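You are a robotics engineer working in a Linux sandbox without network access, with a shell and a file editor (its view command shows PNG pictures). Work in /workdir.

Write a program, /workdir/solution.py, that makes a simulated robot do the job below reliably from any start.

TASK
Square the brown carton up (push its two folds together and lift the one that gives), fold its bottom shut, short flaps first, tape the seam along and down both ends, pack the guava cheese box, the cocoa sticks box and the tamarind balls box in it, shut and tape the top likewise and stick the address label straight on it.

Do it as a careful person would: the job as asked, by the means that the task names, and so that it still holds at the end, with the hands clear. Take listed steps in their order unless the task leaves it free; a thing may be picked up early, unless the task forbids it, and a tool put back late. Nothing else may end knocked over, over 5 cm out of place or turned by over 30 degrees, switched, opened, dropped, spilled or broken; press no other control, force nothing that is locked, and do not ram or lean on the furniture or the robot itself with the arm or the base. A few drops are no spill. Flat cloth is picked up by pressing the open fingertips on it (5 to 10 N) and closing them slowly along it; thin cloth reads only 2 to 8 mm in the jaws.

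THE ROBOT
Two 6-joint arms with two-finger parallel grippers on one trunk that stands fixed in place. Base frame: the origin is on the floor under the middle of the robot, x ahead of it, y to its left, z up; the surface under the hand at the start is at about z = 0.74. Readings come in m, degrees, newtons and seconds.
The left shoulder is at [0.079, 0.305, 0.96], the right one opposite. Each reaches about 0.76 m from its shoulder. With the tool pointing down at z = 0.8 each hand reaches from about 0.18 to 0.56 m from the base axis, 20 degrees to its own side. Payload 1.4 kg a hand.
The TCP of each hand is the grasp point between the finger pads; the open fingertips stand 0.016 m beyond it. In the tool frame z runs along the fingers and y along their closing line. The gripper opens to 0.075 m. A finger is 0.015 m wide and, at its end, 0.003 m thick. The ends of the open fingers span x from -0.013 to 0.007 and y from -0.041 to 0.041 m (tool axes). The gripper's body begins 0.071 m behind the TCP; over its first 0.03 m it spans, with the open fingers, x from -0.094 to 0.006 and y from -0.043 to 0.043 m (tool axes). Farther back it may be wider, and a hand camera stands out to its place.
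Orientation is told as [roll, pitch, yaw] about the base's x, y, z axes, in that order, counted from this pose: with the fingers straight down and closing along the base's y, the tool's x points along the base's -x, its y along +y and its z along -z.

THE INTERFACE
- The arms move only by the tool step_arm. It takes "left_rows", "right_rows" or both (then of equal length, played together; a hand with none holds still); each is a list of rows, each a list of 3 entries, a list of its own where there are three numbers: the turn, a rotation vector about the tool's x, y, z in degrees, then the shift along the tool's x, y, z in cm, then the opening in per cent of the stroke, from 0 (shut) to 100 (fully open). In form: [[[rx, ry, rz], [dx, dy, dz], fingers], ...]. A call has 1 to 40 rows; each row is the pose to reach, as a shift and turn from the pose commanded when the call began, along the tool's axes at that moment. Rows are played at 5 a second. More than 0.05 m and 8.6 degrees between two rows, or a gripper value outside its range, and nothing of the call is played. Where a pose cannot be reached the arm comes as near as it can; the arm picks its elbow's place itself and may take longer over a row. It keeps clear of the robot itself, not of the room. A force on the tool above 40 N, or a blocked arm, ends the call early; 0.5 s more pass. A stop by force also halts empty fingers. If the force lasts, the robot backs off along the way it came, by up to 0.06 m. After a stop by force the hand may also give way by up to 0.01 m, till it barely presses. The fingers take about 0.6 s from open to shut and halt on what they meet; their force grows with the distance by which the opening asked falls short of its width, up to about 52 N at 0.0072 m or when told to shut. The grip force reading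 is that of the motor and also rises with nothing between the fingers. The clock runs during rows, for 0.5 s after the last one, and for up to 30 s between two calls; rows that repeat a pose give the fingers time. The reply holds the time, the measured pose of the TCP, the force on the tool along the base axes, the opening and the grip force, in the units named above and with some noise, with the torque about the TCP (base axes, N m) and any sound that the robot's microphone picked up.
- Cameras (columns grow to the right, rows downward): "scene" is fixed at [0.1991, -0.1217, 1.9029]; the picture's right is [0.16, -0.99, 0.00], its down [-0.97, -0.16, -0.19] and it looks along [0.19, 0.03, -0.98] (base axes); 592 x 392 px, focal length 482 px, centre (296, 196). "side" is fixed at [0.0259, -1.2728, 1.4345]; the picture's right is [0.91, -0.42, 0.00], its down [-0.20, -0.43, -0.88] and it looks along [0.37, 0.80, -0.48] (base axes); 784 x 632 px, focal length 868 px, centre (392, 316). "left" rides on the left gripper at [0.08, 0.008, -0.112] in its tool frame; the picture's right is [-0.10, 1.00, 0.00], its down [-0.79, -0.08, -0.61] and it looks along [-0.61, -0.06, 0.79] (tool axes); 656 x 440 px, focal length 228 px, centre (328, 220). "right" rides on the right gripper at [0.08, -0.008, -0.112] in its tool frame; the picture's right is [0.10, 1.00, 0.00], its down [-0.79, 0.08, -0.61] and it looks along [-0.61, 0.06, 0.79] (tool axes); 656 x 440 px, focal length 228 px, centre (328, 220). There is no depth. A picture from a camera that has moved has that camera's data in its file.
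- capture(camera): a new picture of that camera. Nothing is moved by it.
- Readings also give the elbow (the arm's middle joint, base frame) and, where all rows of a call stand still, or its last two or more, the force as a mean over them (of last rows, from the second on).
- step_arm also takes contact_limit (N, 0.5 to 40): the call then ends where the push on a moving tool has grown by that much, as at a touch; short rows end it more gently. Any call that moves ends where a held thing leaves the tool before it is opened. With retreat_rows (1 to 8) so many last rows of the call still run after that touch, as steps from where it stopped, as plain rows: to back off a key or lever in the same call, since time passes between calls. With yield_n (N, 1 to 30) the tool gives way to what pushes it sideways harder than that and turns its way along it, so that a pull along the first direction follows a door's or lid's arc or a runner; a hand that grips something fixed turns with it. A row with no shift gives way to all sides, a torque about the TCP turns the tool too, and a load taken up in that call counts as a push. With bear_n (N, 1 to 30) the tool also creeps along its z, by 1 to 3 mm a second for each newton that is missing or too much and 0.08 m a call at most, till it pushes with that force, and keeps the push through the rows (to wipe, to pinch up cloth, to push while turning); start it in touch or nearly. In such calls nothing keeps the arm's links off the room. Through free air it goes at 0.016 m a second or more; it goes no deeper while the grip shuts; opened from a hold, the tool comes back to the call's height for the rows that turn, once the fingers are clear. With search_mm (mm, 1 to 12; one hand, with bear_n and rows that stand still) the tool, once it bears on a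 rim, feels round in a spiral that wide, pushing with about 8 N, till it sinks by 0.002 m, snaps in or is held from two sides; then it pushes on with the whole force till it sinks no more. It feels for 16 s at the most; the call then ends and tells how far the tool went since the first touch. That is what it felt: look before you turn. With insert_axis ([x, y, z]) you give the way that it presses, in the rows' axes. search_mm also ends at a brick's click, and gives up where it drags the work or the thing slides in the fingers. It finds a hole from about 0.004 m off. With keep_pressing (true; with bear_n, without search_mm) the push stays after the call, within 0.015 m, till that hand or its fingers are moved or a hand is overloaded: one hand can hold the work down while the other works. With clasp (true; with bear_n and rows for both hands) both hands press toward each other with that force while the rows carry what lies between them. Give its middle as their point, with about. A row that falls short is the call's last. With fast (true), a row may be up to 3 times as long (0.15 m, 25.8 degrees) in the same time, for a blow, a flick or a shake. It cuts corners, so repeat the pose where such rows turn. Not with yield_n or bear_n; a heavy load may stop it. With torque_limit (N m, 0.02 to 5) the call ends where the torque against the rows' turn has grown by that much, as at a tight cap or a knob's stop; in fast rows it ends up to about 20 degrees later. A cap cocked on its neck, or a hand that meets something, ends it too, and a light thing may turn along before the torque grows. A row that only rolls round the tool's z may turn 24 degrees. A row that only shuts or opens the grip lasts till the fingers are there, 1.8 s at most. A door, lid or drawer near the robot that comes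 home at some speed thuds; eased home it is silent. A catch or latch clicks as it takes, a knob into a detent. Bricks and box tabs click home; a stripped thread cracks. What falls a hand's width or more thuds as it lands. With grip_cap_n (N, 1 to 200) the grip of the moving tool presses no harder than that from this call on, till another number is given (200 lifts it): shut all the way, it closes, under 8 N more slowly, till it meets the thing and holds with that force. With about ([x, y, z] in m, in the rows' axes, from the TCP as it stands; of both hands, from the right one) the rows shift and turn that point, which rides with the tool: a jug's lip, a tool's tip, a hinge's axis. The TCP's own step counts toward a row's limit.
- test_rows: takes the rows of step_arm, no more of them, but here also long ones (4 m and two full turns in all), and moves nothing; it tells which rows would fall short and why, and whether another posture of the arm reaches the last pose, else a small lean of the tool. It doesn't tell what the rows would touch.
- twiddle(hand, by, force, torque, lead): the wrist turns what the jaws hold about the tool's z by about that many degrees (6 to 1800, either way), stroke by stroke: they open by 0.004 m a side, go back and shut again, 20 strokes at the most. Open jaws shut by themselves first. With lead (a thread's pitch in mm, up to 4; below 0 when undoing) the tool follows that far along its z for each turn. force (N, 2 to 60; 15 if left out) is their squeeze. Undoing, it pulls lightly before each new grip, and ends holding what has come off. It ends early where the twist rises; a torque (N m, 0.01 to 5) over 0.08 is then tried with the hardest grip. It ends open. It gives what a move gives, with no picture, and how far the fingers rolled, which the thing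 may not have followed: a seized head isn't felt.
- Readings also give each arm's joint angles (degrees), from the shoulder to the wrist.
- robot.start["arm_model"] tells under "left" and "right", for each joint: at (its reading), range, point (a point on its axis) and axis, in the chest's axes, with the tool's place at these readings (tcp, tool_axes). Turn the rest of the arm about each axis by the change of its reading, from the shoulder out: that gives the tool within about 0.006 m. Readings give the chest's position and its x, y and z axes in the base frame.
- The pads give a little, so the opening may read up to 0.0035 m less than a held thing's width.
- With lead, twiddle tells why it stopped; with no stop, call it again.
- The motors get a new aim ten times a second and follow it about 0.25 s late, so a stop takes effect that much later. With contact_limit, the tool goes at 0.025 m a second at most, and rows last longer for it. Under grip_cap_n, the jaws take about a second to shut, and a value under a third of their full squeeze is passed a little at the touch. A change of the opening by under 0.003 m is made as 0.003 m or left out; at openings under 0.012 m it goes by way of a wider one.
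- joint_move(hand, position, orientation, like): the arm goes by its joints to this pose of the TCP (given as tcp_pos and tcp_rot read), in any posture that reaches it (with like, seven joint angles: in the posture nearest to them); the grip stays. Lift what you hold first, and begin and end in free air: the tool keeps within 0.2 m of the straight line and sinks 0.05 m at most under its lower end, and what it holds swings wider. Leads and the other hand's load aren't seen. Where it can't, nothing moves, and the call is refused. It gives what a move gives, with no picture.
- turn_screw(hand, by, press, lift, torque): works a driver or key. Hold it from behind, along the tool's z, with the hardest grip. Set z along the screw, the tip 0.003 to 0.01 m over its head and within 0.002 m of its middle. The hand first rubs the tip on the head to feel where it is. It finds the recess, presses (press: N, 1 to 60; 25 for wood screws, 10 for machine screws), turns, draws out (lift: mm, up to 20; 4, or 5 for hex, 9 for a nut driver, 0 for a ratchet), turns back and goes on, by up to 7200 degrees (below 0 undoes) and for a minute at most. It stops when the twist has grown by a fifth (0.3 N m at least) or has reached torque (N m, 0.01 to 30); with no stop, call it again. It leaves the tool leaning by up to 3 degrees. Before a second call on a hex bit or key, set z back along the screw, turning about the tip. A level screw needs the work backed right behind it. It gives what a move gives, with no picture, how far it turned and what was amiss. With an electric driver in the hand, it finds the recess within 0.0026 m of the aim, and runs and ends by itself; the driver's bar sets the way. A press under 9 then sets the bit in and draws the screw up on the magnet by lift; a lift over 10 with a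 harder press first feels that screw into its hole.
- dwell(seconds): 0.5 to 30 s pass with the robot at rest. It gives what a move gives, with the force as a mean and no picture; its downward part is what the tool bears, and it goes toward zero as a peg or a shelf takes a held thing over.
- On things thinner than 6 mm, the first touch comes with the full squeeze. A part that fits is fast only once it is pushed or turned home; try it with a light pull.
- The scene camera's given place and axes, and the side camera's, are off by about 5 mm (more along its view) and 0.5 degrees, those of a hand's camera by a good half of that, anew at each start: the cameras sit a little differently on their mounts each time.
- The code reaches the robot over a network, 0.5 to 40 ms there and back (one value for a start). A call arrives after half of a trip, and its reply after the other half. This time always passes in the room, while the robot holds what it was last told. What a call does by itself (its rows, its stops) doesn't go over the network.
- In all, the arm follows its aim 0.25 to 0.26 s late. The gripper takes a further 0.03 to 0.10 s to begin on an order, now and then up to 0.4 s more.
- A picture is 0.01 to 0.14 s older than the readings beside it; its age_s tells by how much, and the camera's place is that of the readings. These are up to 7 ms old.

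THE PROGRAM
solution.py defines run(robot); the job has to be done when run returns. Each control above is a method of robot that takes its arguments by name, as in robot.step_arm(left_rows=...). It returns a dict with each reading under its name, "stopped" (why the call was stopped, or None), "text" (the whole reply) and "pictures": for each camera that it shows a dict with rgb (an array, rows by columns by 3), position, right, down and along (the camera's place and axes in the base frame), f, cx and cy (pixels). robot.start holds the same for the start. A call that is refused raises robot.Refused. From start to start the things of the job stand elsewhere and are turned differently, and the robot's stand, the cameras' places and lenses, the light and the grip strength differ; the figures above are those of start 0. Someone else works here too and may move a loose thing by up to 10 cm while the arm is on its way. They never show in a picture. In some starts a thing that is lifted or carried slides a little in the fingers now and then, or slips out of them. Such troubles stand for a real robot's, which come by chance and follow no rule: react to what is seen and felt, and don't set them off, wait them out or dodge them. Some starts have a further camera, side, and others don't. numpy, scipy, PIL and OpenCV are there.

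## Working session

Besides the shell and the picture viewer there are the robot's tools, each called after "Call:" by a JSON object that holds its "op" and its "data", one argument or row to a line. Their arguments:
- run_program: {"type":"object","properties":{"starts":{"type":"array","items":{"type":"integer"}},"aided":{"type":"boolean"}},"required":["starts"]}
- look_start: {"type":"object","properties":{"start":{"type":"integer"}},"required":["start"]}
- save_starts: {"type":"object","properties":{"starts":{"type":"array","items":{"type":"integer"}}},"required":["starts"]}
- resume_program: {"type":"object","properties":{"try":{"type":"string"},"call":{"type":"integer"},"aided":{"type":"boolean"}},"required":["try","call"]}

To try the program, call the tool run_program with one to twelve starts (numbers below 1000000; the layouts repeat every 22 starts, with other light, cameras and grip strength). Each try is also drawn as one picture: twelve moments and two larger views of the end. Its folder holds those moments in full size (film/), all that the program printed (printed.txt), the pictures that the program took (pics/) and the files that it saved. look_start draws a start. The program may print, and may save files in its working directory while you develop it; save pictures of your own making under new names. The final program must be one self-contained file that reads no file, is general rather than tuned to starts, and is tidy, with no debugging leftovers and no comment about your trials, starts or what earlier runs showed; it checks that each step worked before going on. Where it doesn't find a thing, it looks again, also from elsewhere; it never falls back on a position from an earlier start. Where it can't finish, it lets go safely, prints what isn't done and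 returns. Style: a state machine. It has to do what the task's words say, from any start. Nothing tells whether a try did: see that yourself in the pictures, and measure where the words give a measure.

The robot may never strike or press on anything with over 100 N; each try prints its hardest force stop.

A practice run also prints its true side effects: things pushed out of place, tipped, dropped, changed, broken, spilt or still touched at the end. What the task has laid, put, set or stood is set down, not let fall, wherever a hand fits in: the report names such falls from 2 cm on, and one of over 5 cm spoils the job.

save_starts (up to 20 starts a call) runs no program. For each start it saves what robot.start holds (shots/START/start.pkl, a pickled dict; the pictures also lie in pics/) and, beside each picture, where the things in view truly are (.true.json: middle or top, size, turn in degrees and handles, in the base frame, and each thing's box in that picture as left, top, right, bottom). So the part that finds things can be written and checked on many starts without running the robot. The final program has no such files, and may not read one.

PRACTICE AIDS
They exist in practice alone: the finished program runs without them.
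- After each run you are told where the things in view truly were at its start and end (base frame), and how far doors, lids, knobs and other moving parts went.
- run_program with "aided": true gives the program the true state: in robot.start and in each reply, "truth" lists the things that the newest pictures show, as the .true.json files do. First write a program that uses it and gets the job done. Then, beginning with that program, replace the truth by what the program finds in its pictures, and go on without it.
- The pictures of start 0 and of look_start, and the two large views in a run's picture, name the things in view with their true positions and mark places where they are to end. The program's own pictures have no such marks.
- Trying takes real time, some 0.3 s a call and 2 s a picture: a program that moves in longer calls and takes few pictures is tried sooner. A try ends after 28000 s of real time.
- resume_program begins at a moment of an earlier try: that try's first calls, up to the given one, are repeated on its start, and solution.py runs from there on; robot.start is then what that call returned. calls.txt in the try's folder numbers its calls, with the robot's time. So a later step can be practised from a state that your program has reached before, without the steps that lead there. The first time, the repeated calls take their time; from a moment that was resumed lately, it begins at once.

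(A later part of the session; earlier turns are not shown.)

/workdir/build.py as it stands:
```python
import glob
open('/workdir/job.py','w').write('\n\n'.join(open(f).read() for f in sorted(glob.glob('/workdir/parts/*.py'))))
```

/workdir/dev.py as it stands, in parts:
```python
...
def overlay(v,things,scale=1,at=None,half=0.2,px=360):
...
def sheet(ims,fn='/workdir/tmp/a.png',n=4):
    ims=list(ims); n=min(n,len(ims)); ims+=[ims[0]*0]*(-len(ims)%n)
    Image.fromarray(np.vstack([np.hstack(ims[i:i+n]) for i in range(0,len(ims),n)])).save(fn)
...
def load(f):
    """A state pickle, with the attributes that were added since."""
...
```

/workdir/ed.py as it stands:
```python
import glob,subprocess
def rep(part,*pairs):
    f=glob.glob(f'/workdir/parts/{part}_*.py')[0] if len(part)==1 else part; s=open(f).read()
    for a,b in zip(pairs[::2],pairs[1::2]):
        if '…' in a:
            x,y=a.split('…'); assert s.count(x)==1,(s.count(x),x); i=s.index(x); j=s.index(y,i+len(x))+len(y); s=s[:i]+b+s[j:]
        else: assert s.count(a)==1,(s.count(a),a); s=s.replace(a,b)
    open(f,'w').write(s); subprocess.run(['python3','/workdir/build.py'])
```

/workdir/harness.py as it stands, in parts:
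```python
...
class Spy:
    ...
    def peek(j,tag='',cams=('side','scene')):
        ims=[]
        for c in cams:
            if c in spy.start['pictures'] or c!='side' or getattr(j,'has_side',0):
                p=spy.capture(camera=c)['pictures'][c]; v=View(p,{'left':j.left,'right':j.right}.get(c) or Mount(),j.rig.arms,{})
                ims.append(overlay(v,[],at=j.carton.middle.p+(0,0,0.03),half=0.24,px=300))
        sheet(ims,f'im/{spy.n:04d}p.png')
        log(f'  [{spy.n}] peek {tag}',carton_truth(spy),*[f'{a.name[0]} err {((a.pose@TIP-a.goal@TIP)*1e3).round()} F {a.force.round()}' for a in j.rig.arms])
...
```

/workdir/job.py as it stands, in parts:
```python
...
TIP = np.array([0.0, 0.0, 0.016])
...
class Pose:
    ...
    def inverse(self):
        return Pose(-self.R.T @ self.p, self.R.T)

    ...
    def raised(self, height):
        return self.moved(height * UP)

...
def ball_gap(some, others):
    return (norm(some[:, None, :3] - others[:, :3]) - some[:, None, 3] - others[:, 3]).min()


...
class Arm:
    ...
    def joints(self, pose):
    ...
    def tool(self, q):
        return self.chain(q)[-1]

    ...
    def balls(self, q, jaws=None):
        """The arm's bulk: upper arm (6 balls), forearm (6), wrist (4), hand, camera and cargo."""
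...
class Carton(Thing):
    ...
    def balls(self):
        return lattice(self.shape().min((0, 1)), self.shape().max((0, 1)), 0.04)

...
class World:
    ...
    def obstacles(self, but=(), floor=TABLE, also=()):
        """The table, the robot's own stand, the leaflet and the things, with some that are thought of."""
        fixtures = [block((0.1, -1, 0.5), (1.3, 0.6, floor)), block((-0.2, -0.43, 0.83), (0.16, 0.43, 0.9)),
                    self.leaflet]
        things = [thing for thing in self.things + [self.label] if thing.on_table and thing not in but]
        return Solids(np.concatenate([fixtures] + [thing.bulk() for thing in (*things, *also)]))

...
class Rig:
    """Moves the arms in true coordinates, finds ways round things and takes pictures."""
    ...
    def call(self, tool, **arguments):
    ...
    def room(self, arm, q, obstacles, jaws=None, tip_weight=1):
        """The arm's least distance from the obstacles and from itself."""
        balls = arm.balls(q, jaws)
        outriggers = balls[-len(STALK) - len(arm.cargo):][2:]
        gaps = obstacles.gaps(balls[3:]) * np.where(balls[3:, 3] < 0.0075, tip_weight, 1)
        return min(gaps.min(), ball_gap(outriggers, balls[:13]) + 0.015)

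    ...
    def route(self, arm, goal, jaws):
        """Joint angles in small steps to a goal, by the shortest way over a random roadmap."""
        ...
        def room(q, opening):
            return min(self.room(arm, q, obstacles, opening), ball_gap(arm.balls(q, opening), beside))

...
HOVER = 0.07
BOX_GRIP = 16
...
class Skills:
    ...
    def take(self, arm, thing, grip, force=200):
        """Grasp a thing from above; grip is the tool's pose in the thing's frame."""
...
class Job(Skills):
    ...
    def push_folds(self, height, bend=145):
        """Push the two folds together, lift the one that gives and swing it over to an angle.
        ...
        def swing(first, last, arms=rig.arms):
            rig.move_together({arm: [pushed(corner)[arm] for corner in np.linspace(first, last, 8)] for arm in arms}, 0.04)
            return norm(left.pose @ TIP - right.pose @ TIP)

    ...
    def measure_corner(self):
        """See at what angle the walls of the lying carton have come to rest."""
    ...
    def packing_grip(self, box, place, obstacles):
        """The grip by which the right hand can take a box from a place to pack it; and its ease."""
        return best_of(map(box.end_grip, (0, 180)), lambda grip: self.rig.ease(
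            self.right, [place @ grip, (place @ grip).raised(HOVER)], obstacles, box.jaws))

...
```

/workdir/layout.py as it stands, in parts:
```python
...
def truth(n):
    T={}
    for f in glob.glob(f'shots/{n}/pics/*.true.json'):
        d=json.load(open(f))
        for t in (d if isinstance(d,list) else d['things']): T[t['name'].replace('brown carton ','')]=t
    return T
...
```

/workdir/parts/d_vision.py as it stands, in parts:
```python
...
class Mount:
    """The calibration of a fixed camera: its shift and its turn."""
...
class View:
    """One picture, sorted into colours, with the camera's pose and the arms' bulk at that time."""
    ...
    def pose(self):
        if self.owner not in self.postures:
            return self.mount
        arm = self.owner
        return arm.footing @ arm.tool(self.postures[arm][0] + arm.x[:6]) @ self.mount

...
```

```bash
cd /workdir && cat parts/d_vision.py
```

```text
# ------------------------------------------------------------------------------ vision

# Tints as log(red / green) and log(blue / green), counted from the table's own.
TINTS = {'table': [(0, 0), (-0.02, -0.1)],
         'card': [(0.36, -0.12), (0.31, -0.04), (0.42, -0.28)],
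         'orange': [(0.55, -0.55), (0.62, -1.0), (0.7, -1.6)],
         'pink': [(0.45, 0.25), (0.68, 0.29), (0.95, 0.36)],
         'red': [(0.95, 0.12), (1.4, 0.05)],
         'green': [(-0.17, -0.06), (-0.3, -0.22), (-0.55, -0.4)],
         'grey': [(0.12, 0.24), (0.19, 0.17)],
         'blue': [(-0.15, 0.5)]}
COLOURS = list(TINTS) + ['white']
FINGERTIPS = np.array([(0.005, -0.0394, 0.016), (0.005, 0.0394, 0.016)])


class Mount:
    """The calibration of a fixed camera: its shift and its turn."""

    def __init__(self):
        self.x = np.zeros(6)
        self.sigma = np.array([0.005, 0.005, 0.01, 0.5, 0.5, 0.5])


class View:
    """One picture, sorted into colours, with the camera's pose and the arms' bulk at that time."""

    def __init__(self, picture, owner, arms, table_tints):
        self.rgb, self.owner = np.asarray(picture['rgb']), owner
        self.size = self.rgb.shape[:2]
        self.focal, self.centre = picture['f'], np.array([picture['cx'], picture['cy']]) - 0.5
        axes = np.column_stack([picture['right'], picture['down'], picture['along']])
        self.told = Pose(picture['position'], Rotation.from_matrix(axes).as_matrix())
        self.postures = {arm: (arm.joints(arm.footing.inverse() @ arm.pose) - arm.x[:6], arm.opening)
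                         for arm in arms}
        if owner in arms:
            self.told = owner.reading.inverse() @ self.told
        self.colour = self.sort_colours(table_tints.setdefault(owner, []))
        self.robot = None
        self.mask_robot()

    @property
    def mount(self):
        return self.told @ Pose(self.owner.x[-6:-3], rotation(self.owner.x[-3:]))

    @property
    def pose(self):
        if self.owner not in self.postures:
            return self.mount
        arm = self.owner
        return arm.footing @ arm.tool(self.postures[arm][0] + arm.x[:6]) @ self.mount

    def project(self, points, pose=None):
        """The pixels of points, and their depths."""
        local = (pose or self.pose).inverse() @ points
        depth = local[..., 2]
        return self.centre + self.focal * local[..., :2] / np.maximum(depth, 0.01)[..., None], depth

    def on_table(self, pixels):
        """Where the rays of pixels meet the table's plane."""
        pose = self.pose
        rays = np.c_[(pixels - self.centre) / self.focal, np.ones(len(pixels))] @ pose.R.T
        return pose.p + rays * (TABLE - pose.p[2]) / np.minimum(rays[:, 2:], -1e-3)

    def sort_colours(self, known_tints):
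        logs = np.log(cv2.GaussianBlur(self.rgb.astype(np.float32), (0, 0), 0.7) + 4)
        tint = logs[..., [0, 2, 1]] - logs[..., 1:2] * (1, 1, 0)
        rows, columns = np.mgrid[:self.size[0]:4, :self.size[1]:4].reshape(2, -1)
        sample, spots = tint[rows, columns], self.on_table(np.c_[columns, rows])
        green = ((np.abs(spots[:, :2] - (0.45, -0.2)) < (0.14, 0.45)).all(1)
                 & (sample[:, 0] < 0.01) & (sample[:, :2].sum(1) < -0.18))
        if green.sum() > 150:
            known_tints.append(np.median(sample[green], 0))
        if not known_tints:
            return np.full(self.size, COLOURS.index('blue'))
        tint -= np.median(known_tints, 0)
        kinds = [(k, shade) for k, shades in enumerate(TINTS.values()) for shade in shades]
        distances = [(tint[..., 0] - u) ** 2 + 0.6 * (tint[..., 1] - v) ** 2 for _, (u, v) in kinds]
        colour = np.array([k for k, _ in kinds])[np.argmin(distances, 0)]
        colour[(colour == COLOURS.index('grey')) & (tint[..., 2] > 0.05)] = COLOURS.index('white')
        colour[(colour == COLOURS.index('table')) & (tint[..., 2] < -1.15)] = COLOURS.index('grey')
        return colour.astype(np.uint8)

    def shows(self, colour):
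        return (self.colour == COLOURS.index(colour)).astype(np.uint8)

    def mask_robot(self):
        self.robot = np.zeros(self.size, np.uint8)
        for arm, (q, opening) in self.postures.items():
            balls = arm.balls(q + arm.x[:6], opening)
            for pixel, depth, radius in zip(*self.project(balls[:, :3]), balls[:, 3]):
                if depth > radius + 0.03:
                    slant = math.hypot(self.focal, norm(pixel - self.centre))
                    cv2.circle(self.robot, pixel.round().astype(int).tolist(),
                               int(slant * (radius + 0.004) / depth) + 2, 1, -1)

    def draw(self, blocks):
        """The blocks' silhouette, and the edges of their outlines as pairs of corner numbers."""
        mask, edges = np.zeros(self.size, np.uint8), []
        for k, (pixels, depths) in enumerate(zip(*self.project(blocks))):
            if depths.min() > 0.02:
                hull = cv2.convexHull(pixels.astype(np.float32), returnPoints=False).ravel()
                cv2.fillConvexPoly(mask, (pixels[hull] * 16).round().astype(np.int32), 1, shift=4)
                edges += zip(8 * k + hull, 8 * k + np.roll(hull, -1))
        return mask, np.array(edges, int).reshape(-1, 2)

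    def evidence(self, thing, others):
        """Per pixel: 1 in the thing's colours, -1 in others, 0 where something may hide it."""
        weights = np.array([thing.colours.get(name, -1) for name in COLOURS], np.float32)
        hidden = self.robot.copy()
        for other in others:
            hidden |= cv2.dilate(self.draw(other.bulk())[0], np.ones((3, 3)))
        return weights[self.colour] * (1 - hidden)

    def outline(self, thing):
        """Pixels round a thing's silhouette, as a function that follows the thing, and their normals."""
        mask, edges = self.draw(thing.blocks())
        corners = self.project(thing.blocks().reshape(-1, 3))[0]
        counts = np.minimum(norm(corners[edges[:, 1]] - corners[edges[:, 0]]) / 3, 25).astype(int)
        first, last = np.repeat(edges, counts, 0).T
        share = np.concatenate([[]] + [(np.arange(n) + 0.5) / n for n in counts])[:, None]
        outward = unit(corners[last] - corners[first])[:, ::-1] * (1, -1)

        def samples():
            points = thing.blocks().reshape(-1, 3)
            return self.project(points[first] * (1 - share) + points[last] * share)[0]

        outer = look_up(mask, samples() + 2 * outward) == 0
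        return lambda: samples()[outer], outward[outer]

    def outline_term(self, thing, evidence, reach):
        """Match the thing's outline to colour steps within reach; gives the misfit's function."""
        samples, outward = self.outline(thing)
        pixels = samples()
        steps = np.arange(-reach - 3, reach + 3) + 0.5
        profile = look_up(evidence, pixels[:, None] + steps[:, None] * outward[:, None])
        windows = np.lib.stride_tricks.sliding_window_view(profile, 6, axis=1)
        contrast = windows @ np.repeat([1 / 6, -1 / 6], 3)
        offsets = np.arange(-reach, reach + 1)
        best = (contrast - 0.15 * np.abs(offsets) / reach).argmax(1)
        each = np.arange(len(best))
        found = pixels + outward * (offsets[best] + windows[each, best].sum(1) / 2)[:, None]
        good = contrast[each, best] > 0.65
        if good.sum() < 4:
            return None
        return lambda: ((samples() - found) * outward).sum(1)[good]


def look_up(image, pixels):
    """Interpolate an image at a row or at rows of pixels; 0 outside of it."""
    if not pixels.size:
        return np.zeros(pixels.shape[:-1])
    rows = pixels.astype(np.float32).reshape(-1, *pixels.shape[-2:])
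    return cv2.remap(image, rows, None, cv2.INTER_LINEAR).reshape(pixels.shape[:-1])


def improve(priors, terms, tolerance):
    """One robust Gauss-Newton step on the x of all that priors names.

    Each term is a function that gives misfits in pixels, with what it depends on.
    """
    slots = [(item, k) for item in priors for k in np.flatnonzero(item.sigma)]
    normal = np.eye(len(slots))
    slope = np.array([(item.x[k] - priors[item][k]) / item.sigma[k] for item, k in slots])
    for function, depends in terms:
        misfit = function()
        jacobian = np.zeros((len(misfit), len(slots)))
        for column, (item, k) in enumerate(slots):
            if item in depends:
                item.x[k] += 1e-3 * item.sigma[k]
                jacobian[:, column] = (function() - misfit) / 1e-3
                item.x[k] -= 1e-3 * item.sigma[k]
        weighted = jacobian.T / (tolerance + misfit ** 2 / tolerance) ** 2
        normal += weighted @ jacobian
        slope += weighted @ misfit
    for (item, k), step in zip(slots, np.linalg.solve(normal, slope)):
        item.x[k] -= step * item.sigma[k]


def fit(priors, evidence, reaches, extra_terms=()):
    """Fit outlines from coarse to fine; evidence holds an image for each (thing, view)."""
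    for reach in reaches:
        terms = [(view.outline_term(thing, image, reach), (thing, view.owner))
                 for (thing, view), image in evidence.items()]
        improve(priors, [term for term in terms if term[0]] + list(extra_terms), reach / 2.5)


def inner_points(thing, count=90):
    """Points spread through the thing, in its own frame."""
    random, parts = np.random.default_rng(0), thing.shape()
    edges = parts[:, [4, 2, 1]] - parts[:, :1]
    volumes = norm(edges).prod(1)
    chosen = random.choice(len(parts), count, p=volumes / volumes.sum())
    return parts[chosen, 0] + np.einsum('ni,nij->nj', random.random((count, 3)), edges[chosen])


def agreement(evidence, points):
    """How well each point of some rows of points lies in the thing's colours, from -1 to 1."""
    total, seen = 0, 0
    for (_, view), image in evidence.items():
        pixels, depths = view.project(points)
        values = look_up(image, pixels) * (depths > 0.03)
        total, seen = total + values, seen + np.abs(values)
    return total / np.maximum(seen, 1)


def outline_match(evidence, slack=3):
    """The share of the outline in view that has the thing's colours inside and others outside."""
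    matches, seen = 0, 10
    for (thing, view), image in evidence.items():
        samples, outward = view.outline(thing)
        inside, outside = (look_up(image, samples() + step * outward) for step in (-slack, slack))
        matches += ((inside > 0.4) & (outside < -0.4)).sum()
        seen += (np.abs(inside * outside) > 0.16).sum()
    return matches / seen


def is_there(thing, evidence):
    """Whether the pictures speak for the thing's place, and less against it."""
    votes = agreement(evidence, thing.pose @ inner_points(thing)[None])
    return (votes > 0.2).mean() > max(0.25, 1.2 * (votes < -0.2).mean())


def search(thing, evidence, spots, yaws):
    """Put the thing at the spot and the yaw that agree best with the pictures."""
    points = inner_points(thing)
    scores = np.array([agreement(evidence, spots[:, None] + points @ rz(yaw).T).mean(1) for yaw in yaws])
    k, spot = np.unravel_index(scores.argmax(), scores.shape)
    thing.put(Pose(spots[spot], rz(yaws[k])))


def grid(centre, half_x, half_y, step):
    """Spots on the table round a centre."""
    x, y = np.mgrid[-half_x:half_x + 1e-6:step, -half_y:half_y + 1e-6:step].reshape(2, -1)
    return np.c_[x + centre[0], y + centre[1], np.full(len(x), TABLE)]


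def fingertip_term(views):
    """Ties a hand's camera to the open fingers, whose tips stand still in all of its pictures."""
    view = views[0]
    shade = np.median([other.rgb[..., 1] for other in views], 0).astype(np.float32)
    patch = np.dstack(np.meshgrid(np.arange(-20, 20, 0.25), np.arange(-16, 32, 0.25)))
    tips = []
    for expected in view.project(FINGERTIPS, view.told)[0]:
        values = look_up(shade, expected + patch)
        dark, light = np.percentile(values, 4), np.median(values[:80])
        if dark > 0.75 * light:
            raise Trouble(f'the {view.owner.name} camera does not show the fingers')
        finger = (expected + patch)[largest_patch(values < (dark + light) / 2)]
        top = finger[:, 1].min()
        tips.append((finger[finger[:, 1] < top + 2, 0].mean(), top))
    return lambda: np.tile((view.project(FINGERTIPS, view.mount)[0] - tips).ravel(), 10), (view.owner,)
```

```bash
cd /workdir && S=9 N=40 W=220 ./G 104 | tail -32; S=13 N=60 W=220 ./G 104 | tail -24
```

```text
 [111] brown .96 [.415 -.174] -63.7 | [.411 -.175 .746] -64.0 w2.0 b _ _ -0 0 top 0 0 -0 0
 [117] brown .96 [.384 -.169] -98.9 | [.379 -.17 .746] -99.0 w2.0 b _ _ -0 0 top 0 0 -0 0
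 [121] brown .94 [.386 -.169] -99.3 | [.379 -.17 .746] -99.0 w2.0 b 0 0 -0 0 top _ 0 -0 0
 [130] brown .82 [.42 -.168] -100.8 | [.415 -.168 .746] -101.0 w2.0 b _ 0 -0 0 top 0 0 -0 0
 [134] brown .97 [.421 -.168] -101.1 | [.415 -.168 .746] -101.0 w2.0 b 0 0 -0 0 top _ 0 -0 0
 [140] brown .96 [.42 -.155] -83.1 | [.414 -.154 .746] -83.0 w2.0 b 0 0 -0 0 top _ 0 -0 0
 [143] brown .94 [.418 -.154] -82.9 | [.414 -.154 .746] -83.0 w2.0 b 0 0 _ _ top 0 0 -0 0
 [149] brown .91 [.417 -.174] -91.7 | [.412 -.173 .746] -91.0 w2.0 b 0 0 _ _ top 0 0 -0 0
[149] t=223 square the carton up
 [155] brown .98 [.416 -.174] -91.7 | [.412 -.173 .746] -91.0 w2.0 b 0 0 -0 _ top 0 0 -0 0
 [179] brown .62 [.42 -.118] -91.3 | [.413 -.125 .813] -91.0 w84.8 b 0 0 -0 0 top 0 _ -0 0
 shape .89 [.42 -.125] -92 85 -2 0 -0 0 -2 -0 1 1
[179] t=279 stand it on its top
 [184] brown .90 [.418 -.125] -91.7 | [.413 -.125 .814] -91.0 w84.8 b 0 0 -0 0 top 0 0 _ 0
 [198] brown .78 [.357 -.108] -15.8 | [.353 -.112 .862] -15.0 w80.9 b 0 0 -0 1 top 0 1 _ 0
 shape .88 [.357 -.11] -15 82 0 1 -0 3 -0 1 1 0
 [203] brown .78 [.357 -.11] -15.2 | [.353 -.112 .862] -15.0 w80.9 b 0 0 -0 1 top 0 1 _ 0
 [217] brown .83 [.427 -.113] -90.2 | [.421 -.112 .861] -90.0 w81.1 b 0 1 -0 1 top 0 1 -0 _
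 shape .90 [.426 -.112] -90 81 2 4 1 2 0 1 -1 -0
[217] t=345 fold the bottom shut
 [224] brown .86 [.427 -.113] -89.2 | [.421 -.112 .861] -90.0 w81.1 b 0 1 -0 1 top 0 1 -0 _
 [235] brown .40 [.296 -.096] -7.9 | [.347 -.079 .775] -9.0 w26.1 b 0 -0 -1 1 top _ -1 -1 1
 [236] left hand out of reach, approached as far as the arm can: row 17 (row 17: the arm would meet the robot's body; short by .005 m and 1.0 degrees)
 TROUBLE: the left hand missed the flap ['fold_flaps:1887', 'fold_long_flaps:1940', 'pinch:1260']
 [243] peek trouble [.347 -.079 .775] -9.0 w26.1 b _ -0 -1 1 top 0 -1 -1 1 l err [1 3 0] F [1 4 0] r err [-3 -8 -15] F [-1 0 2]
While trying to fold the bottom shut: the left hand missed the flap.
[252] t=408 fold the bottom shut
 [256] brown LOST .11 [.296 -.096] -7.9 | [.347 -.079 .775] -9.0 w26.1 b _ -0 -1 1 top 0 -1 -1 1
 [265] brown LOST .13 [.296 -.096] -7.9 | None None w_ b _ _ _ _ top _ _ _ _
 TROUBLE: the brown carton is not to be seen ['fold_flaps:1885', 'centre:1834', 'carry:1808', 'approach:1229', 'find:1220']
 [269] peek trouble None -9.0 w_ b _ _ _ _ top _ _ _ _ l err [4 -1 1] F [-0 -0 -1] r err [-1 2 2] F [-5 4 -6]
[269] t=442 end, real 468 cpu 52
While trying to make room: the left arm finds no free way.
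[85] t=168 make room
 [89] cocoa .89 [.53 .012] 7.2 | [.519 .011 7]
 [102] cocoa .89 [.23 .241] -89.8 | [.221 .24 -90]
 [106] tape .58 [.395 -.539] 15.1 | [.389 -.54 15]
 [116] tape .54 [.397 -.557] 25.2 | [.391 -.558 25]
 again: the tape gun has been slid aside
[116] t=214 make room
[116] t=214 slide the flat carton into reach
 [122] brown .93 [.31 -.226] -86.2 | [.299 -.226 .746] -86.0 w2.0 b 0 0 -0 0 top 0 0 _ 0
 [130] brown .93 [.42 -.173] -83.2 | [.411 -.173 .746] -83.0 w2.0 b 0 0 _ 0 top 0 0 _ 0
 [134] brown .95 [.421 -.173] -83.4 | [.411 -.173 .746] -83.0 w2.0 b 0 0 _ 0 top 0 0 _ 0
 [140] brown .91 [.433 -.172] -95.2 | [.423 -.172 .746] -95.0 w2.0 b 0 -0 _ 0 top 0 0 _ 0
[140] t=247 square the carton up
 [146] brown .96 [.433 -.172] -95.2 | [.424 -.172 .746] -95.0 w2.0 b 0 -0 -0 0 top 0 0 _ 0
 [170] brown .61 [.437 -.114] -95.1 | [.429 -.117 .814] -95.0 w84.5 b 0 0 -0 0 top 0 0 -0 0
 shape .90 [.437 -.118] -96 84 -2 1 2 -1 0 0 2 1
 [177] brown .95 [.437 -.119] -95.3 | [.429 -.117 .813] -95.0 w84.5 b 0 0 -0 0 top 0 0 -0 _
 [198] brown .61 [.449 -.005] -185.2 | [.436 -.008 .813] -96.0 w84.5 b 0 0 -0 0 top 0 _ -0 0
 shape .58 [.447 -.002] -186 104 -2 1 1 1 -2 -0 1 -1
[198] t=350 stand it on its top
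 TROUBLE: there is no way to get at the carton ['stand_up:1871', 'push_into_reach:1860', 'choose:1143']
 [202] peek trouble [.436 -.008 .813] -96.0 w84.5 b 0 0 -0 0 top 0 _ -0 0 l err [0 -1 -0] F [-4 3 -1] r err [-1 -1 0] F [6 1 2]
[202] t=350 end, real 444 cpu 78
```

```bash
cd /workdir && for s in 6 7 10 12; do S=$s N=200 W=170 ./G 104 | grep -E "==|shape|square|stand|fold the" | head -16; done
```

```text
== runs/104_start6
[109] t=185 square the carton up
 shape .86 [.431 -.149] -103 84 -3 -1 1 1 -0 0 -0 0
 shape .85 [.432 -.137] -103 90 -3 -1 -0 0 1 0 -1 1
[167] t=288 stand it on its top
 shape .79 [.429 -.123] -88 89 -1 -0 5 3 -3 0 1 2
 shape .87 [.424 -.112] -90 89 0 0 4 3 -4 0 1 2
[205] t=350 fold the bottom shut
 shape .77 [.419 -.118] -87 90 88 46 88 41 -4 2 3 4
 shape .90 [.389 -.119] 154 90 -5 1 9 -2 90 92 90 88
[387] t=655 stand it on its bottom
 shape .95 [.427 -.109] -89 90 14 -0 -1 2 90 88 90 92
[522] t=877 fold the top shut
 shape .97 [.423 -.103] -89 89 88 50 88 43 90 88 90 92
== runs/104_start7
== runs/104_start10
[91] t=173 square the carton up
 shape .89 [.423 -.128] -94 84 -0 0 0 0 -1 0 0 -0
 shape .92 [.422 -.118] -94 90 -0 -1 -1 0 0 -0 1 -0
[150] t=279 stand it on its top
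 shape .85 [.423 -.12] -89 89 2 -0 1 1 0 1 -1 2
[169] t=315 fold the bottom shut
 shape .87 [.422 -.126] -86 91 88 49 88 43 -2 3 -0 3
== runs/104_start12
[192] t=287 square the carton up
 shape .90 [.425 -.121] -95 84 -2 0 -1 1 0 -0 -1 0
 shape .89 [.425 -.11] -94 89 -1 1 -1 -0 0 -0 -1 0
[251] t=389 stand it on its top
 shape .73 [.427 -.114] -89 89 -0 1 1 1 -0 4 3 0
[270] t=424 fold the bottom shut
 shape .81 [.425 -.117] -86 89 88 49 88 42 0 5 -0 -1
 shape .74 [.426 -.128] 157 92 -0 1 1 -1 90 89 90 90
[439] t=716 stand it on its bottom
 shape .91 [.429 -.109] -89 92 2 -0 1 1 90 90 90 88
```

```bash
cd /workdir && cat > exp.py <<'E'
from dev import *
def run(j,log,save):
    mv=Rig.move
    def move(rig,arm,*way,**k):
        if len(way)==7:
            j.peek('max',('scene',))
            rig.call('dwell',seconds=8); j.peek('dwelt',('scene',))
        return mv(rig,arm,*way,**k)
    Rig.move=move
    j.push_folds(0.0035); j.measure_corner()
    j.push_folds(0.0015); j.measure_corner()
E
EXP=1 ./R 104_start9 149
```

```text
/workdir/runs/104_start9/st/149.pkl
```

Call:
{"op": "resume_program", "data": {
  "try": "104_start9",
  "call": 149,
  "aided": true
}}

```text
start 9: the program ran to its end; ended at 344 s after 64 calls; force stops 0; side effects: none; picture: runs/105_start9/film.png
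truly, at the start (base frame, m): brown carton middle [0.376, -0.155, 0.742], turned -66.0 degrees; guava cheese box middle [0.503, 0.315, 0.756], turned -63.0 degrees; brown carton inside top [0.335, -0.173, 0.813], turned -66.0 degrees; cocoa sticks box middle [0.562, 0.018, 0.758], turned 149.0 degrees; tamarind balls box middle [0.306, 0.098, 0.759], turned -104.0 degrees; address label middle [0.537, 0.18, 0.815], turned -87.0 degrees; brown carton left bottom flap middle [0.286, -0.157, 0.748], turned to 0.0 degrees (shut 90.0, open 0.0); brown carton left wall middle [0.362, -0.123, 0.748], turned to 2.0 degrees (shut 90.0, open 0.0); brown carton front bottom flap middle [0.297, -0.19, 0.742], turned to 0.0 degrees (shut 90.0, open 0.0); brown carton left top flap middle [0.437, -0.089, 0.748], turned to 0.0 degrees (shut 90.0, open 0.0); brown carton front top flap middle [0.455, -0.12, 0.742], turned to 0.0 degrees (shut 90.0, open 0.0); brown carton back bottom flap middle [0.354, -0.318, 0.751], turned to 0.0 degrees (shut 90.0, open 0.0); brown carton back wall middle [0.433, -0.283, 0.751], turned to 178.0 degrees (shut 90.0, open 0.0); label feeder middle [0.574, 0.182, 0.777], turned -87.0 degrees; brown carton right bottom flap middle [0.372, -0.349, 0.744], turned to -0.0 degrees (shut 90.0, open 0.0); brown carton back top flap middle [0.512, -0.248, 0.751], turned to 0.0 degrees (shut 90.0, open 0.0)
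truly, at the end (base frame, m): brown carton middle [0.414, -0.111, 0.742], turned -93.0 degrees; guava cheese box middle [0.503, 0.315, 0.756], turned -63.0 degrees; brown carton inside top [0.369, -0.109, 0.813], turned -93.0 degrees; cocoa sticks box middle [0.296, -0.448, 0.758], turned 120.0 degrees; tamarind balls box middle [0.324, 0.119, 0.759], turned -180.0 degrees; address label middle [0.537, 0.18, 0.815], turned -87.0 degrees; brown carton back wall middle [0.414, -0.106, 0.885], turned to 87.7 degrees (shut 90.0, open 0.0); brown carton back bottom flap middle [0.328, -0.101, 0.885], turned to 0.3 degrees (shut 90.0, open 0.0); brown carton right bottom flap middle [0.326, -0.211, 0.814], turned to -0.0 degrees (shut 90.0, open 0.0); brown carton back top flap middle [0.5, -0.111, 0.885], turned to 0.3 degrees (shut 90.0, open 0.0); brown carton left wall middle [0.42, -0.002, 0.814], turned to 92.3 degrees (shut 90.0, open 0.0); brown carton right wall middle [0.408, -0.215, 0.814], turned to 92.3 degrees (shut 90.0, open 0.0); brown carton left bottom flap middle [0.338, 0.003, 0.814], turned to 0.0 degrees (shut 90.0, open 0.0); brown carton left top flap middle [0.502, -0.007, 0.814], turned to 0.4 degrees (shut 90.0, open 0.0); brown carton right top flap middle [0.49, -0.22, 0.814], turned to -0.0 degrees (shut 90.0, open 0.0); brown carton front bottom flap middle [0.328, -0.107, 0.742], turned to 0.0 degrees (shut 90.0, open 0.0)
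truly, parts that move: brown carton left bottom flap turns from 90 (shut) to 0 (open) degrees: 0 at the start, 0 to 0 on the way, 0 at the end; brown carton left wall turns from 90 (shut) to 0 (open) degrees: 2 at the start, 2 to 135 on the way, 92.3 at the end; brown carton front bottom flap turns from 90 (shut) to 0 (open) degrees: 0 at the start, 0 to 0 on the way, 0 at the end; brown carton left top flap turns from 90 (shut) to 0 (open) degrees: 0 at the start, 0 to 0.4 on the way, 0.4 at the end; brown carton front top flap turns from 90 (shut) to 0 (open) degrees: 0 at the start, 0 to 0 on the way, 0 at the end; brown carton back bottom flap turns from 90 (shut) to 0 (open) degrees: 0 at the start, 0 to 0.3 on the way, 0.3 at the end; brown carton back wall turns from 90 (shut) to 0 (open) degrees: 178 at the start, 45 to 178 on the way, 87.7 at the end; brown carton right bottom flap turns from 90 (shut) to 0 (open) degrees: -0 at the start, -0 to -0 on the way, -0 at the end
```

```bash
cd /workdir && ./G
```

```text
== runs/105_start9
 [155] brown .97 [.415 -.174] -91.7 | [.412 -.173 .746] -91.0 w2.0 b 0 0 -0 0 top 0 0 -0 _
 [170] peek max [.416 -.031 .793] -91.0 w135.0 b 0 0 -0 0 top _ 0 -0 0 l err [2 -0 -1] F [-1 0 -2] r err [-2 11 23] F [0 -9 24]
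 [172] peek dwelt [.416 -.03 .793] -91.0 w135.0 b 0 0 -0 0 top _ 0 -0 0 l err [2 -0 -0] F [-1 0 -0] r err [-2 12 23] F [1 -7 22]
 [182] brown .68 [.42 -.109] -92.2 | [.414 -.113 .814] -92.0 w91.9 b 0 0 -0 0 top 0 _ -0 0
 shape .93 [.42 -.113] -92 92 -1 0 0 0 1 -0 2 1
 [189] brown .96 [.419 -.113] -92.8 | [.414 -.113 .814] -92.0 w91.9 b 0 0 -0 _ top 0 0 -0 0
 [201] peek max [.417 -.037 .793] -92.0 w135.0 b 0 0 -0 0 top _ 0 -0 0 l err [3 -3 2] F [-0 0 -2] r err [-1 9 23] F [-1 -8 22]
 [203] peek dwelt [.417 -.036 .793] -92.0 w135.0 b 0 0 -0 0 top _ 0 -0 0 l err [3 -3 3] F [-1 -0 -1] r err [-1 10 23] F [-0 -6 20]
 [213] brown .75 [.42 -.11] -93.1 | [.414 -.109 .814] -93.0 w92.3 b 0 0 -0 0 top 0 _ -0 0
 shape .93 [.42 -.108] -93 92 -2 0 -0 0 2 -0 0 1
```

```bash
cd /workdir && python3 - <<'E'
from ed import rep
rep('h',"if self.carton.corner > 84.5:","if self.carton.corner > 87:",
"0.008 * (carton.corner > 55)","0.02 * (carton.corner > 55)",
"""        swing(94, bend, [right])
""","""        swing(94, bend, [right])
        rig.call('dwell', seconds=CREASING_TIME)
""",
"PATIENCE = 12\n","PATIENCE = 12\nCREASING_TIME = 8\n")
E
S=12 N=26 W=200 ./G 104; S=6 N=200 W=200 ./G 104 | grep -A9 "pack the first"; grep -n -E "^(52[0-9])\b" runs/104_start12/calls.txt | cut -c1-150 | head -12
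```

```text
== runs/104_start12
 shape .74 [.426 -.128] 157 92 -0 1 1 -1 90 89 90 90
[439] t=716 stand it on its bottom
 [444] brown .92 [.426 -.129] 156.8 | [.426 -.128 .849] 157.0 w88.7 b _ 90 90 90 top 1 -1 12 1
 [458] brown .81 [.428 -.109] -89.5 | [.427 -.108 .792] 90.0 w88.7 b 90 90 90 _ top 1 -1 12 0
 shape .91 [.429 -.109] -89 92 2 -0 1 1 90 90 90 88
[458] t=754 pack the first box
 [463] guava .79 [.29 .137] -90.0 | [.289 .139 90]
 [471] brown .86 [.43 -.106] -90.3 | [.427 -.108 .792] 90.0 w88.7 b 90 90 _ 90 top 1 -1 12 0
[476] t=785 pack the second box
 [480] tamar .77 [.232 -.421] -149.3 | [.233 -.42 -149]
 [488] brown .81 [.429 -.105] -90.1 | [.428 -.108 .792] 90.0 w88.7 b _ 90 90 90 top 1 -1 12 0
[493] t=812 pack the third box
 [499] cocoa .87 [.39 .162] -89.9 | [.39 .162 90]
 [512] cocoa .90 [.333 .08] 29.7 | [.332 .082 -150]
 again: the cocoa sticks box has been brought within reach
[512] t=842 pack the third box
 [518] cocoa .90 [.331 .081] 30.0 | [.332 .082 -150]
 [523] stopped in row 5 (right hand): the held thing left the tool; the commanded pose is now the measured one
 TROUBLE: stopped in row 5 (right hand): the held thing left the tool; the commanded pose is now the measured one ['pack:2041', 'move:1008', 'stepwise:62', 'move_together:1003', 'play:985']
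 [527] peek trouble [.427 -.102 .792] 90.0 w_ b 90 90 90 90 top _ -1 8 0 l err [-0 1 -1] F [-0 -0 -1] r err [0 0 0] F [1 0 0]
While trying to pack the third box: stopped in row 5 (right hand): the held thing left the tool; the commanded pose is now the measured one.
[536] t=878 pack the third box
 [540] cocoa .91 [.319 .087] 26.7 | [.318 .09 -153]
 TROUBLE: the right hand missed the cocoa sticks box ['pack:2040', 'take:1254']
 [548] peek trouble [.427 -.102 .792] 90.0 w_ b 90 90 90 90 top _ -1 8 0 l err [-0 1 -1] F [0 -0 -0] r err [1 0 -1] F [0 -0 2]
[548] t=895 end, real 946 cpu 79
[406] t=690 pack the first box
 [411] tamar .60 [.331 .12] -.9 | [.323 .118 0]
 [419] brown .89 [.429 -.105] -90.0 | [.418 -.111 .792] 90.0 w89.8 b 90 90 _ 90 top 0 -1 9 1
[424] t=724 pack the second box
 [430] cocoa .91 [.308 .221] -30.0 | [.302 .219 -30]
 [443] cocoa .79 [.331 .081] -29.1 | [.323 .079 -30]
 again: the cocoa sticks box has been brought within reach
[443] t=749 pack the second box
 [449] cocoa .72 [.332 .082] -31.3 | [.323 .079 -30]
 [454] stopped in row 5 (right hand): the held thing left the tool; the commanded pose is now the measured one
520:520 857.2 s step_arm
521:521 858.9 s step_arm
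522:522 861.4 s step_arm
523:523 863.7 s step_arm
524:524 863.7 s capture
525:525 864.0 s capture
526:526 864.1 s capture
527:527 864.1 s capture
528:528 865.2 s step_arm
529:529 865.9 s joint_move
```

```bash
cd /workdir && grep -n "CREASING_TIME\|corner > 87" parts/h_job.py && ./M 104_12:518,527,540,548 104_6:449 && ls runs/104_start12/im | tail -8
```

```text
218:            if self.carton.corner > 87:
262:        rig.call('dwell', seconds=CREASING_TIME)
600:CREASING_TIME = 8
0512.pkl
0512.png
0518.pkl
0518.png
0527p.png
0540.pkl
0540.png
0548p.png
```

View /workdir/tmp/a.png

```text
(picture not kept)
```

```bash
cd /workdir && cat > exp.py <<'E'
from dev import *
def run(j,log,save):
    g=Rig.grip; ims=[]; box=j.world.boxes[1]; spy=j.rig.robot
    def snap(tag):
        a=j.right
        for c in('side','right'):
            v=View(spy.capture(camera=c)['pictures'][c],a if c=='right' else Mount(),j.rig.arms,{})
            ims.append(overlay(v,[box],at=a.pose@TIP,half=0.07,px=280))
        log(tag,'tip in box',(box.pose.inverse()@(a.pose@TIP)*1e3).round(),'open',a.opening,'F',a.force,spy.truth['cocoa sticks box']['centre'],a.joints(a.pose).round())
    def grip(rig,arm,*a,**k):
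        snap('before'); g(rig,arm,*a,**k); snap('after')
    Rig.grip=grip
    try: j.take(j.right,box,j.packing_grip(box,box.pose,j.world.obstacles([box]))[0],BOX_GRIP); j.rig.move(j.right,j.right.goal.raised(0.015)); snap('up')
    finally: sheet(ims,'im/x.png',n=6)
E
EXP=1 ./R 104_start12 512
```

```text
/workdir/runs/104_start12/st/512.pkl
```

Call:
{"op": "resume_program", "data": {
  "try": "104_start12",
  "call": 512,
  "aided": true
}}

```text
start 12: the program ran to its end; ended at 852 s after 2 calls; force stops 0; side effects: parcel right top is still touched; picture: runs/106_start12/film.png
truly, at the start (base frame, m): brown carton middle [0.428, -0.217, 0.742], turned 172.0 degrees; guava cheese box middle [0.274, 0.069, 0.756], turned 112.0 degrees; brown carton inside top [0.434, -0.173, 0.813], turned 172.0 degrees; cocoa sticks box middle [0.53, 0.043, 0.758], turned -110.0 degrees; tamarind balls box middle [0.401, 0.091, 0.759], turned -72.0 degrees; address label middle [0.47, 0.216, 0.815], turned -74.0 degrees; brown carton back wall middle [0.289, -0.197, 0.751], turned to 178.0 degrees (shut 90.0, open 0.0); brown carton back bottom flap middle [0.302, -0.112, 0.751], turned to 0.0 degrees (shut 90.0, open 0.0); brown carton front bottom flap middle [0.44, -0.132, 0.742], turned to 0.0 degrees (shut 90.0, open 0.0); brown carton right bottom flap middle [0.266, -0.111, 0.744], turned to -0.0 degrees (shut 90.0, open 0.0); brown carton left wall middle [0.463, -0.222, 0.748], turned to 2.0 degrees (shut 90.0, open 0.0); brown carton left bottom flap middle [0.474, -0.14, 0.748], turned to 0.0 degrees (shut 90.0, open 0.0); brown carton back top flap middle [0.277, -0.283, 0.751], turned to 0.0 degrees (shut 90.0, open 0.0);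 brown carton front top flap middle [0.416, -0.303, 0.742], turned to 0.0 degrees (shut 90.0, open 0.0); brown carton right top flap middle [0.243, -0.274, 0.744], turned to -0.0 degrees (shut 90.0, open 0.0); brown carton left top flap middle [0.451, -0.304, 0.748], turned to 0.0 degrees (shut 90.0, open 0.0)
truly, at the end (base frame, m): brown carton middle [0.294, -0.077, 0.785], turned 67.0 degrees; guava cheese box middle [0.326, -0.151, 0.784], turned -27.0 degrees; brown carton inside top [0.372, -0.11, 0.78], turned 67.0 degrees; cocoa sticks box middle [0.332, 0.082, 0.758], turned -150.0 degrees; tamarind balls box middle [0.359, -0.046, 0.781], turned 158.0 degrees; address label middle [0.47, 0.216, 0.815], turned -74.0 degrees; brown carton front top flap middle [0.256, -0.06, 0.861], turned to -1.6 degrees (shut 90.0, open 0.0); brown carton right top flap middle [0.358, 0.011, 0.892], turned to 4.2 degrees (shut 90.0, open 0.0); brown carton left top flap middle [0.275, -0.182, 0.892], turned to 1.3 degrees (shut 90.0, open 0.0); brown carton back top flap middle [0.374, -0.108, 0.93], turned to 0.2 degrees (shut 90.0, open 0.0); brown carton right wall middle [0.395, -0.002, 0.82], turned to 88.7 degrees (shut 90.0, open 0.0); brown carton back wall middle [0.412, -0.124, 0.854], turned to 91.3 degrees (shut 90.0, open 0.0); brown carton left wall middle [0.311, -0.199, 0.82], turned to 88.7 degrees (shut 90.0, open 0.0); brown carton front bottom flap middle [0.345, -0.099, 0.758], turned to 90.2 degrees (shut 90.0, open 0.0); brown carton left bottom flap middle [0.345, -0.174, 0.778], turned to 89.8 degrees (shut 90.0, open 0.0); brown carton back bottom flap middle [0.405, -0.121, 0.793], turned to 90.2 degrees (shut 90.0, open 0.0)
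truly, parts that move: brown carton back wall turns from 90 (shut) to 0 (open) degrees: 178 at the start, 45 to 178 on the way, 91.3 at the end; brown carton back bottom flap turns from 90 (shut) to 0 (open) degrees: 0 at the start, -4.2 to 90.3 on the way, 90.2 at the end; brown carton front bottom flap turns from 90 (shut) to 0 (open) degrees: 0 at the start, 0 to 90.4 on the way, 90.2 at the end; brown carton right bottom flap turns from 90 (shut) to 0 (open) degrees: -0 at the start, -0 to 96.6 on the way, 89.9 at the end; brown carton left wall turns from 90 (shut) to 0 (open) degrees: 2 at the start, 2 to 135 on the way, 88.7 at the end; brown carton left bottom flap turns from 90 (shut) to 0 (open) degrees: 0 at the start, 0 to 92 on the way, 89.8 at the end; brown carton back top flap turns from 90 (shut) to 0 (open) degrees: 0 at the start, -3.3 to 3.9 on the way, 0.2 at the end; brown carton front top flap turns from 90 (shut) to 0 (open) degrees: 0 at the start, -1.6 to 6.7 on the way, -1.6 at the end
```

```bash
cd /workdir && ./G; cp runs/106_start12/im/x.png tmp/a.png
```

```text
== runs/106_start12
 [514] right hand out of reach, approached as far as the arm can: row 8 (row 8: the arm would meet the other arm; short by .012 m and 2.0 degrees)
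 8: the arm would meet the other arm; short by .012 m and 2.0 degrees)
During handling of the above exception, another exception occurred:
Traceback (most recent call last):
 File "/workdir/harness.py", line 77, in run
 try: exp.run(j,log,save)
 ~~~~~~~^^^^^^^^^^^^
 File "/workdir/exp.py", line 14, in run
 finally: sheet(ims,'im/x.png',n=6)
 ~~~~~^^^^^^^^^^^^^^^^^^^^
 File "/workdir/dev.py", line 18, in sheet
 ims=list(ims); n=min(n,len(ims)); ims+=[ims[0]*0]*(-len(ims)%n)
 ~~~^^^
IndexError: list index out of rangecp: cannot stat 'runs/106_start12/im/x.png': No such file or directory
```

View /workdir/tmp/a.png

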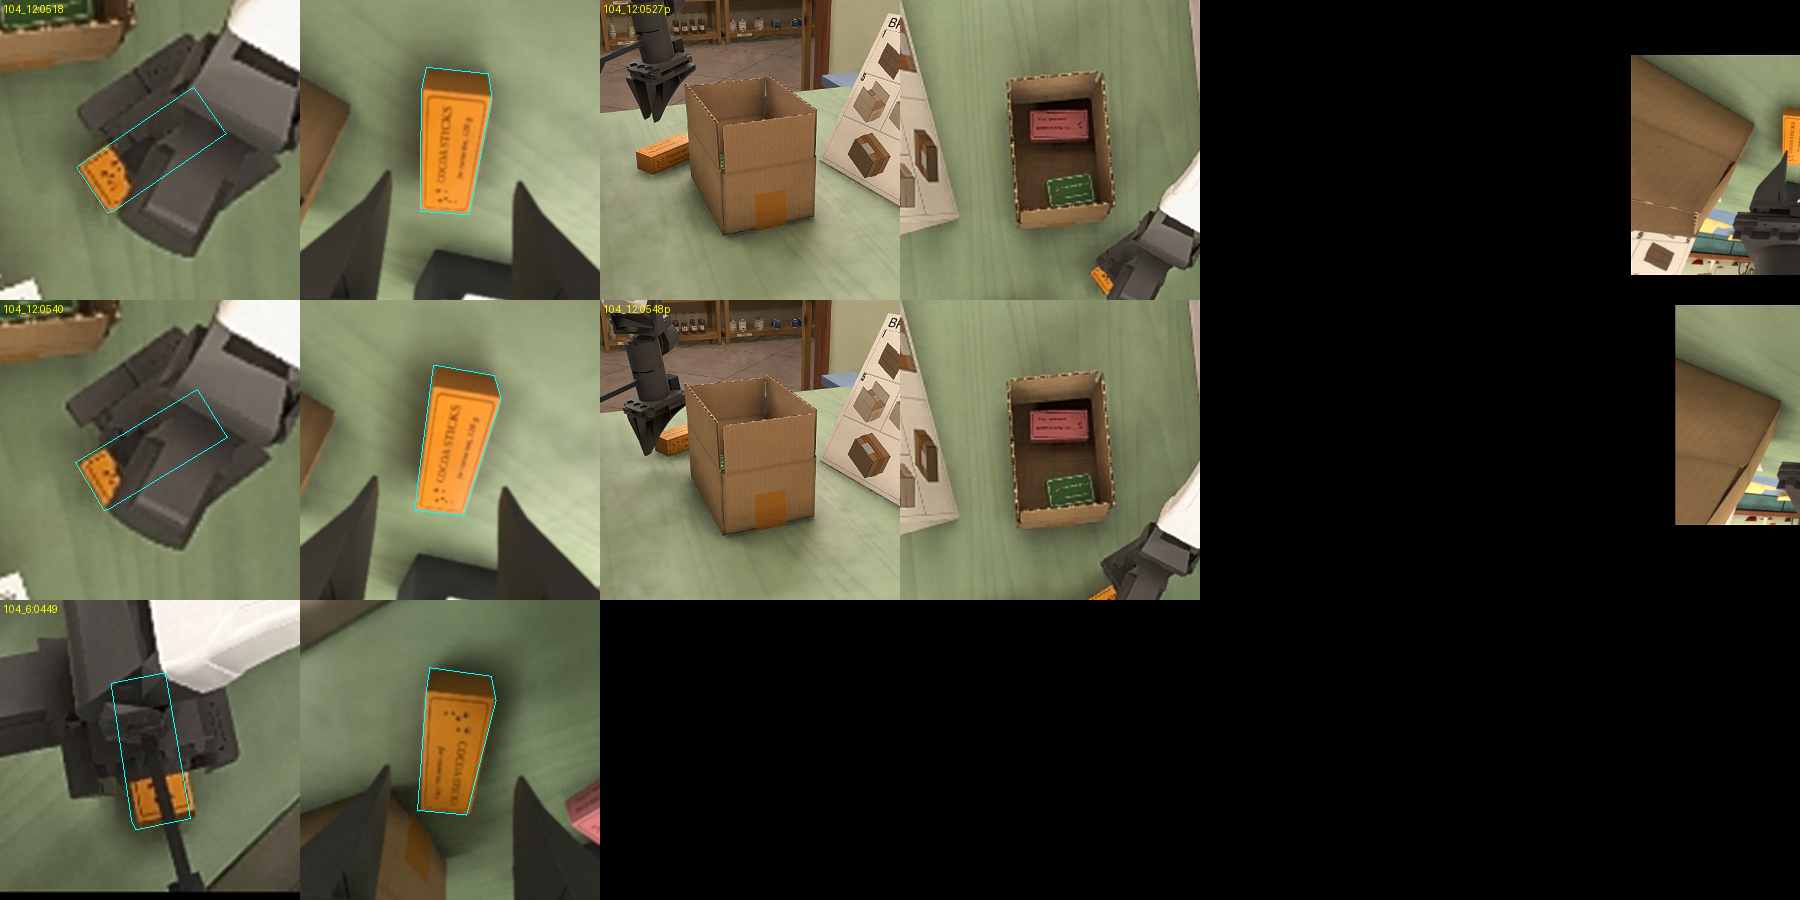

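```bash
cd /workdir && cat > _t.py <<'E'
from dev import *
j,*_=load('runs/104_start12/st/512.pkl'); box=j.world.boxes[1]; a=j.right; l=j.left
g=j.packing_grip(box,box.pose,j.world.obstacles([box]))[0]
qs=j.rig.route(a,a.joints((box.pose@g).raised(HOVER)),box.jaws); B=l.balls(l.joints(l.goal)); ob=j.world.obstacles()
print(len(qs),l.goal.p)
for q in qs[::max(1,len(qs)//12)]: print(q.round(),a.tool(q).p,round(ball_gap(a.balls(q),B)*1e3),round(j.rig.room(a,q,ob)*1e3))
E
python3 _t.py
```

```text
92 [0.33  0.08  0.836]
[-34.   0.  80.  40.  -0.  -0.] [ 0.423 -0.543  1.161] 324 103
[-24.   3.  83.  43.  -4.  -1.] [ 0.453 -0.487  1.117] 320 103
[-14.   6.  85.  45.  -7.  -2.] [ 0.469 -0.427  1.075] 317 103
[ -5.   9.  87.  48. -10.  -3.] [ 0.472 -0.365  1.036] 314 102
[  5.  12.  89.  51. -13.  -4.] [ 0.462 -0.307  1.001] 264 87
[ 14.  15.  91.  53. -16.  -5.] [ 0.441 -0.253  0.97 ] 193 32
[ 24.  18.  94.  56. -19.  -6.] [ 0.413 -0.208  0.944] 128 30
[ 34.  21.  96.  58. -22.  -7.] [ 0.378 -0.17   0.922] 75 -8
[ 43.  24.  98.  61. -25.  -8.] [ 0.341 -0.141  0.904] 24 5
[ 52.  27.  99.  62. -27.  -7.] [ 0.307 -0.115  0.887] 2 -2
[ 54.  35.  93.  57. -18.  -1.] [ 0.297 -0.058  0.846] -21 -14
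[57. 42. 88. 52. -9.  6.] [0.28  0.    0.808] -28 8
[59. 48. 82. 49. -2. 14.] [0.265 0.05  0.786] -21 8
[55. 42. 77. 53. -4. 25.] [0.3   0.062 0.848] -44 21
```

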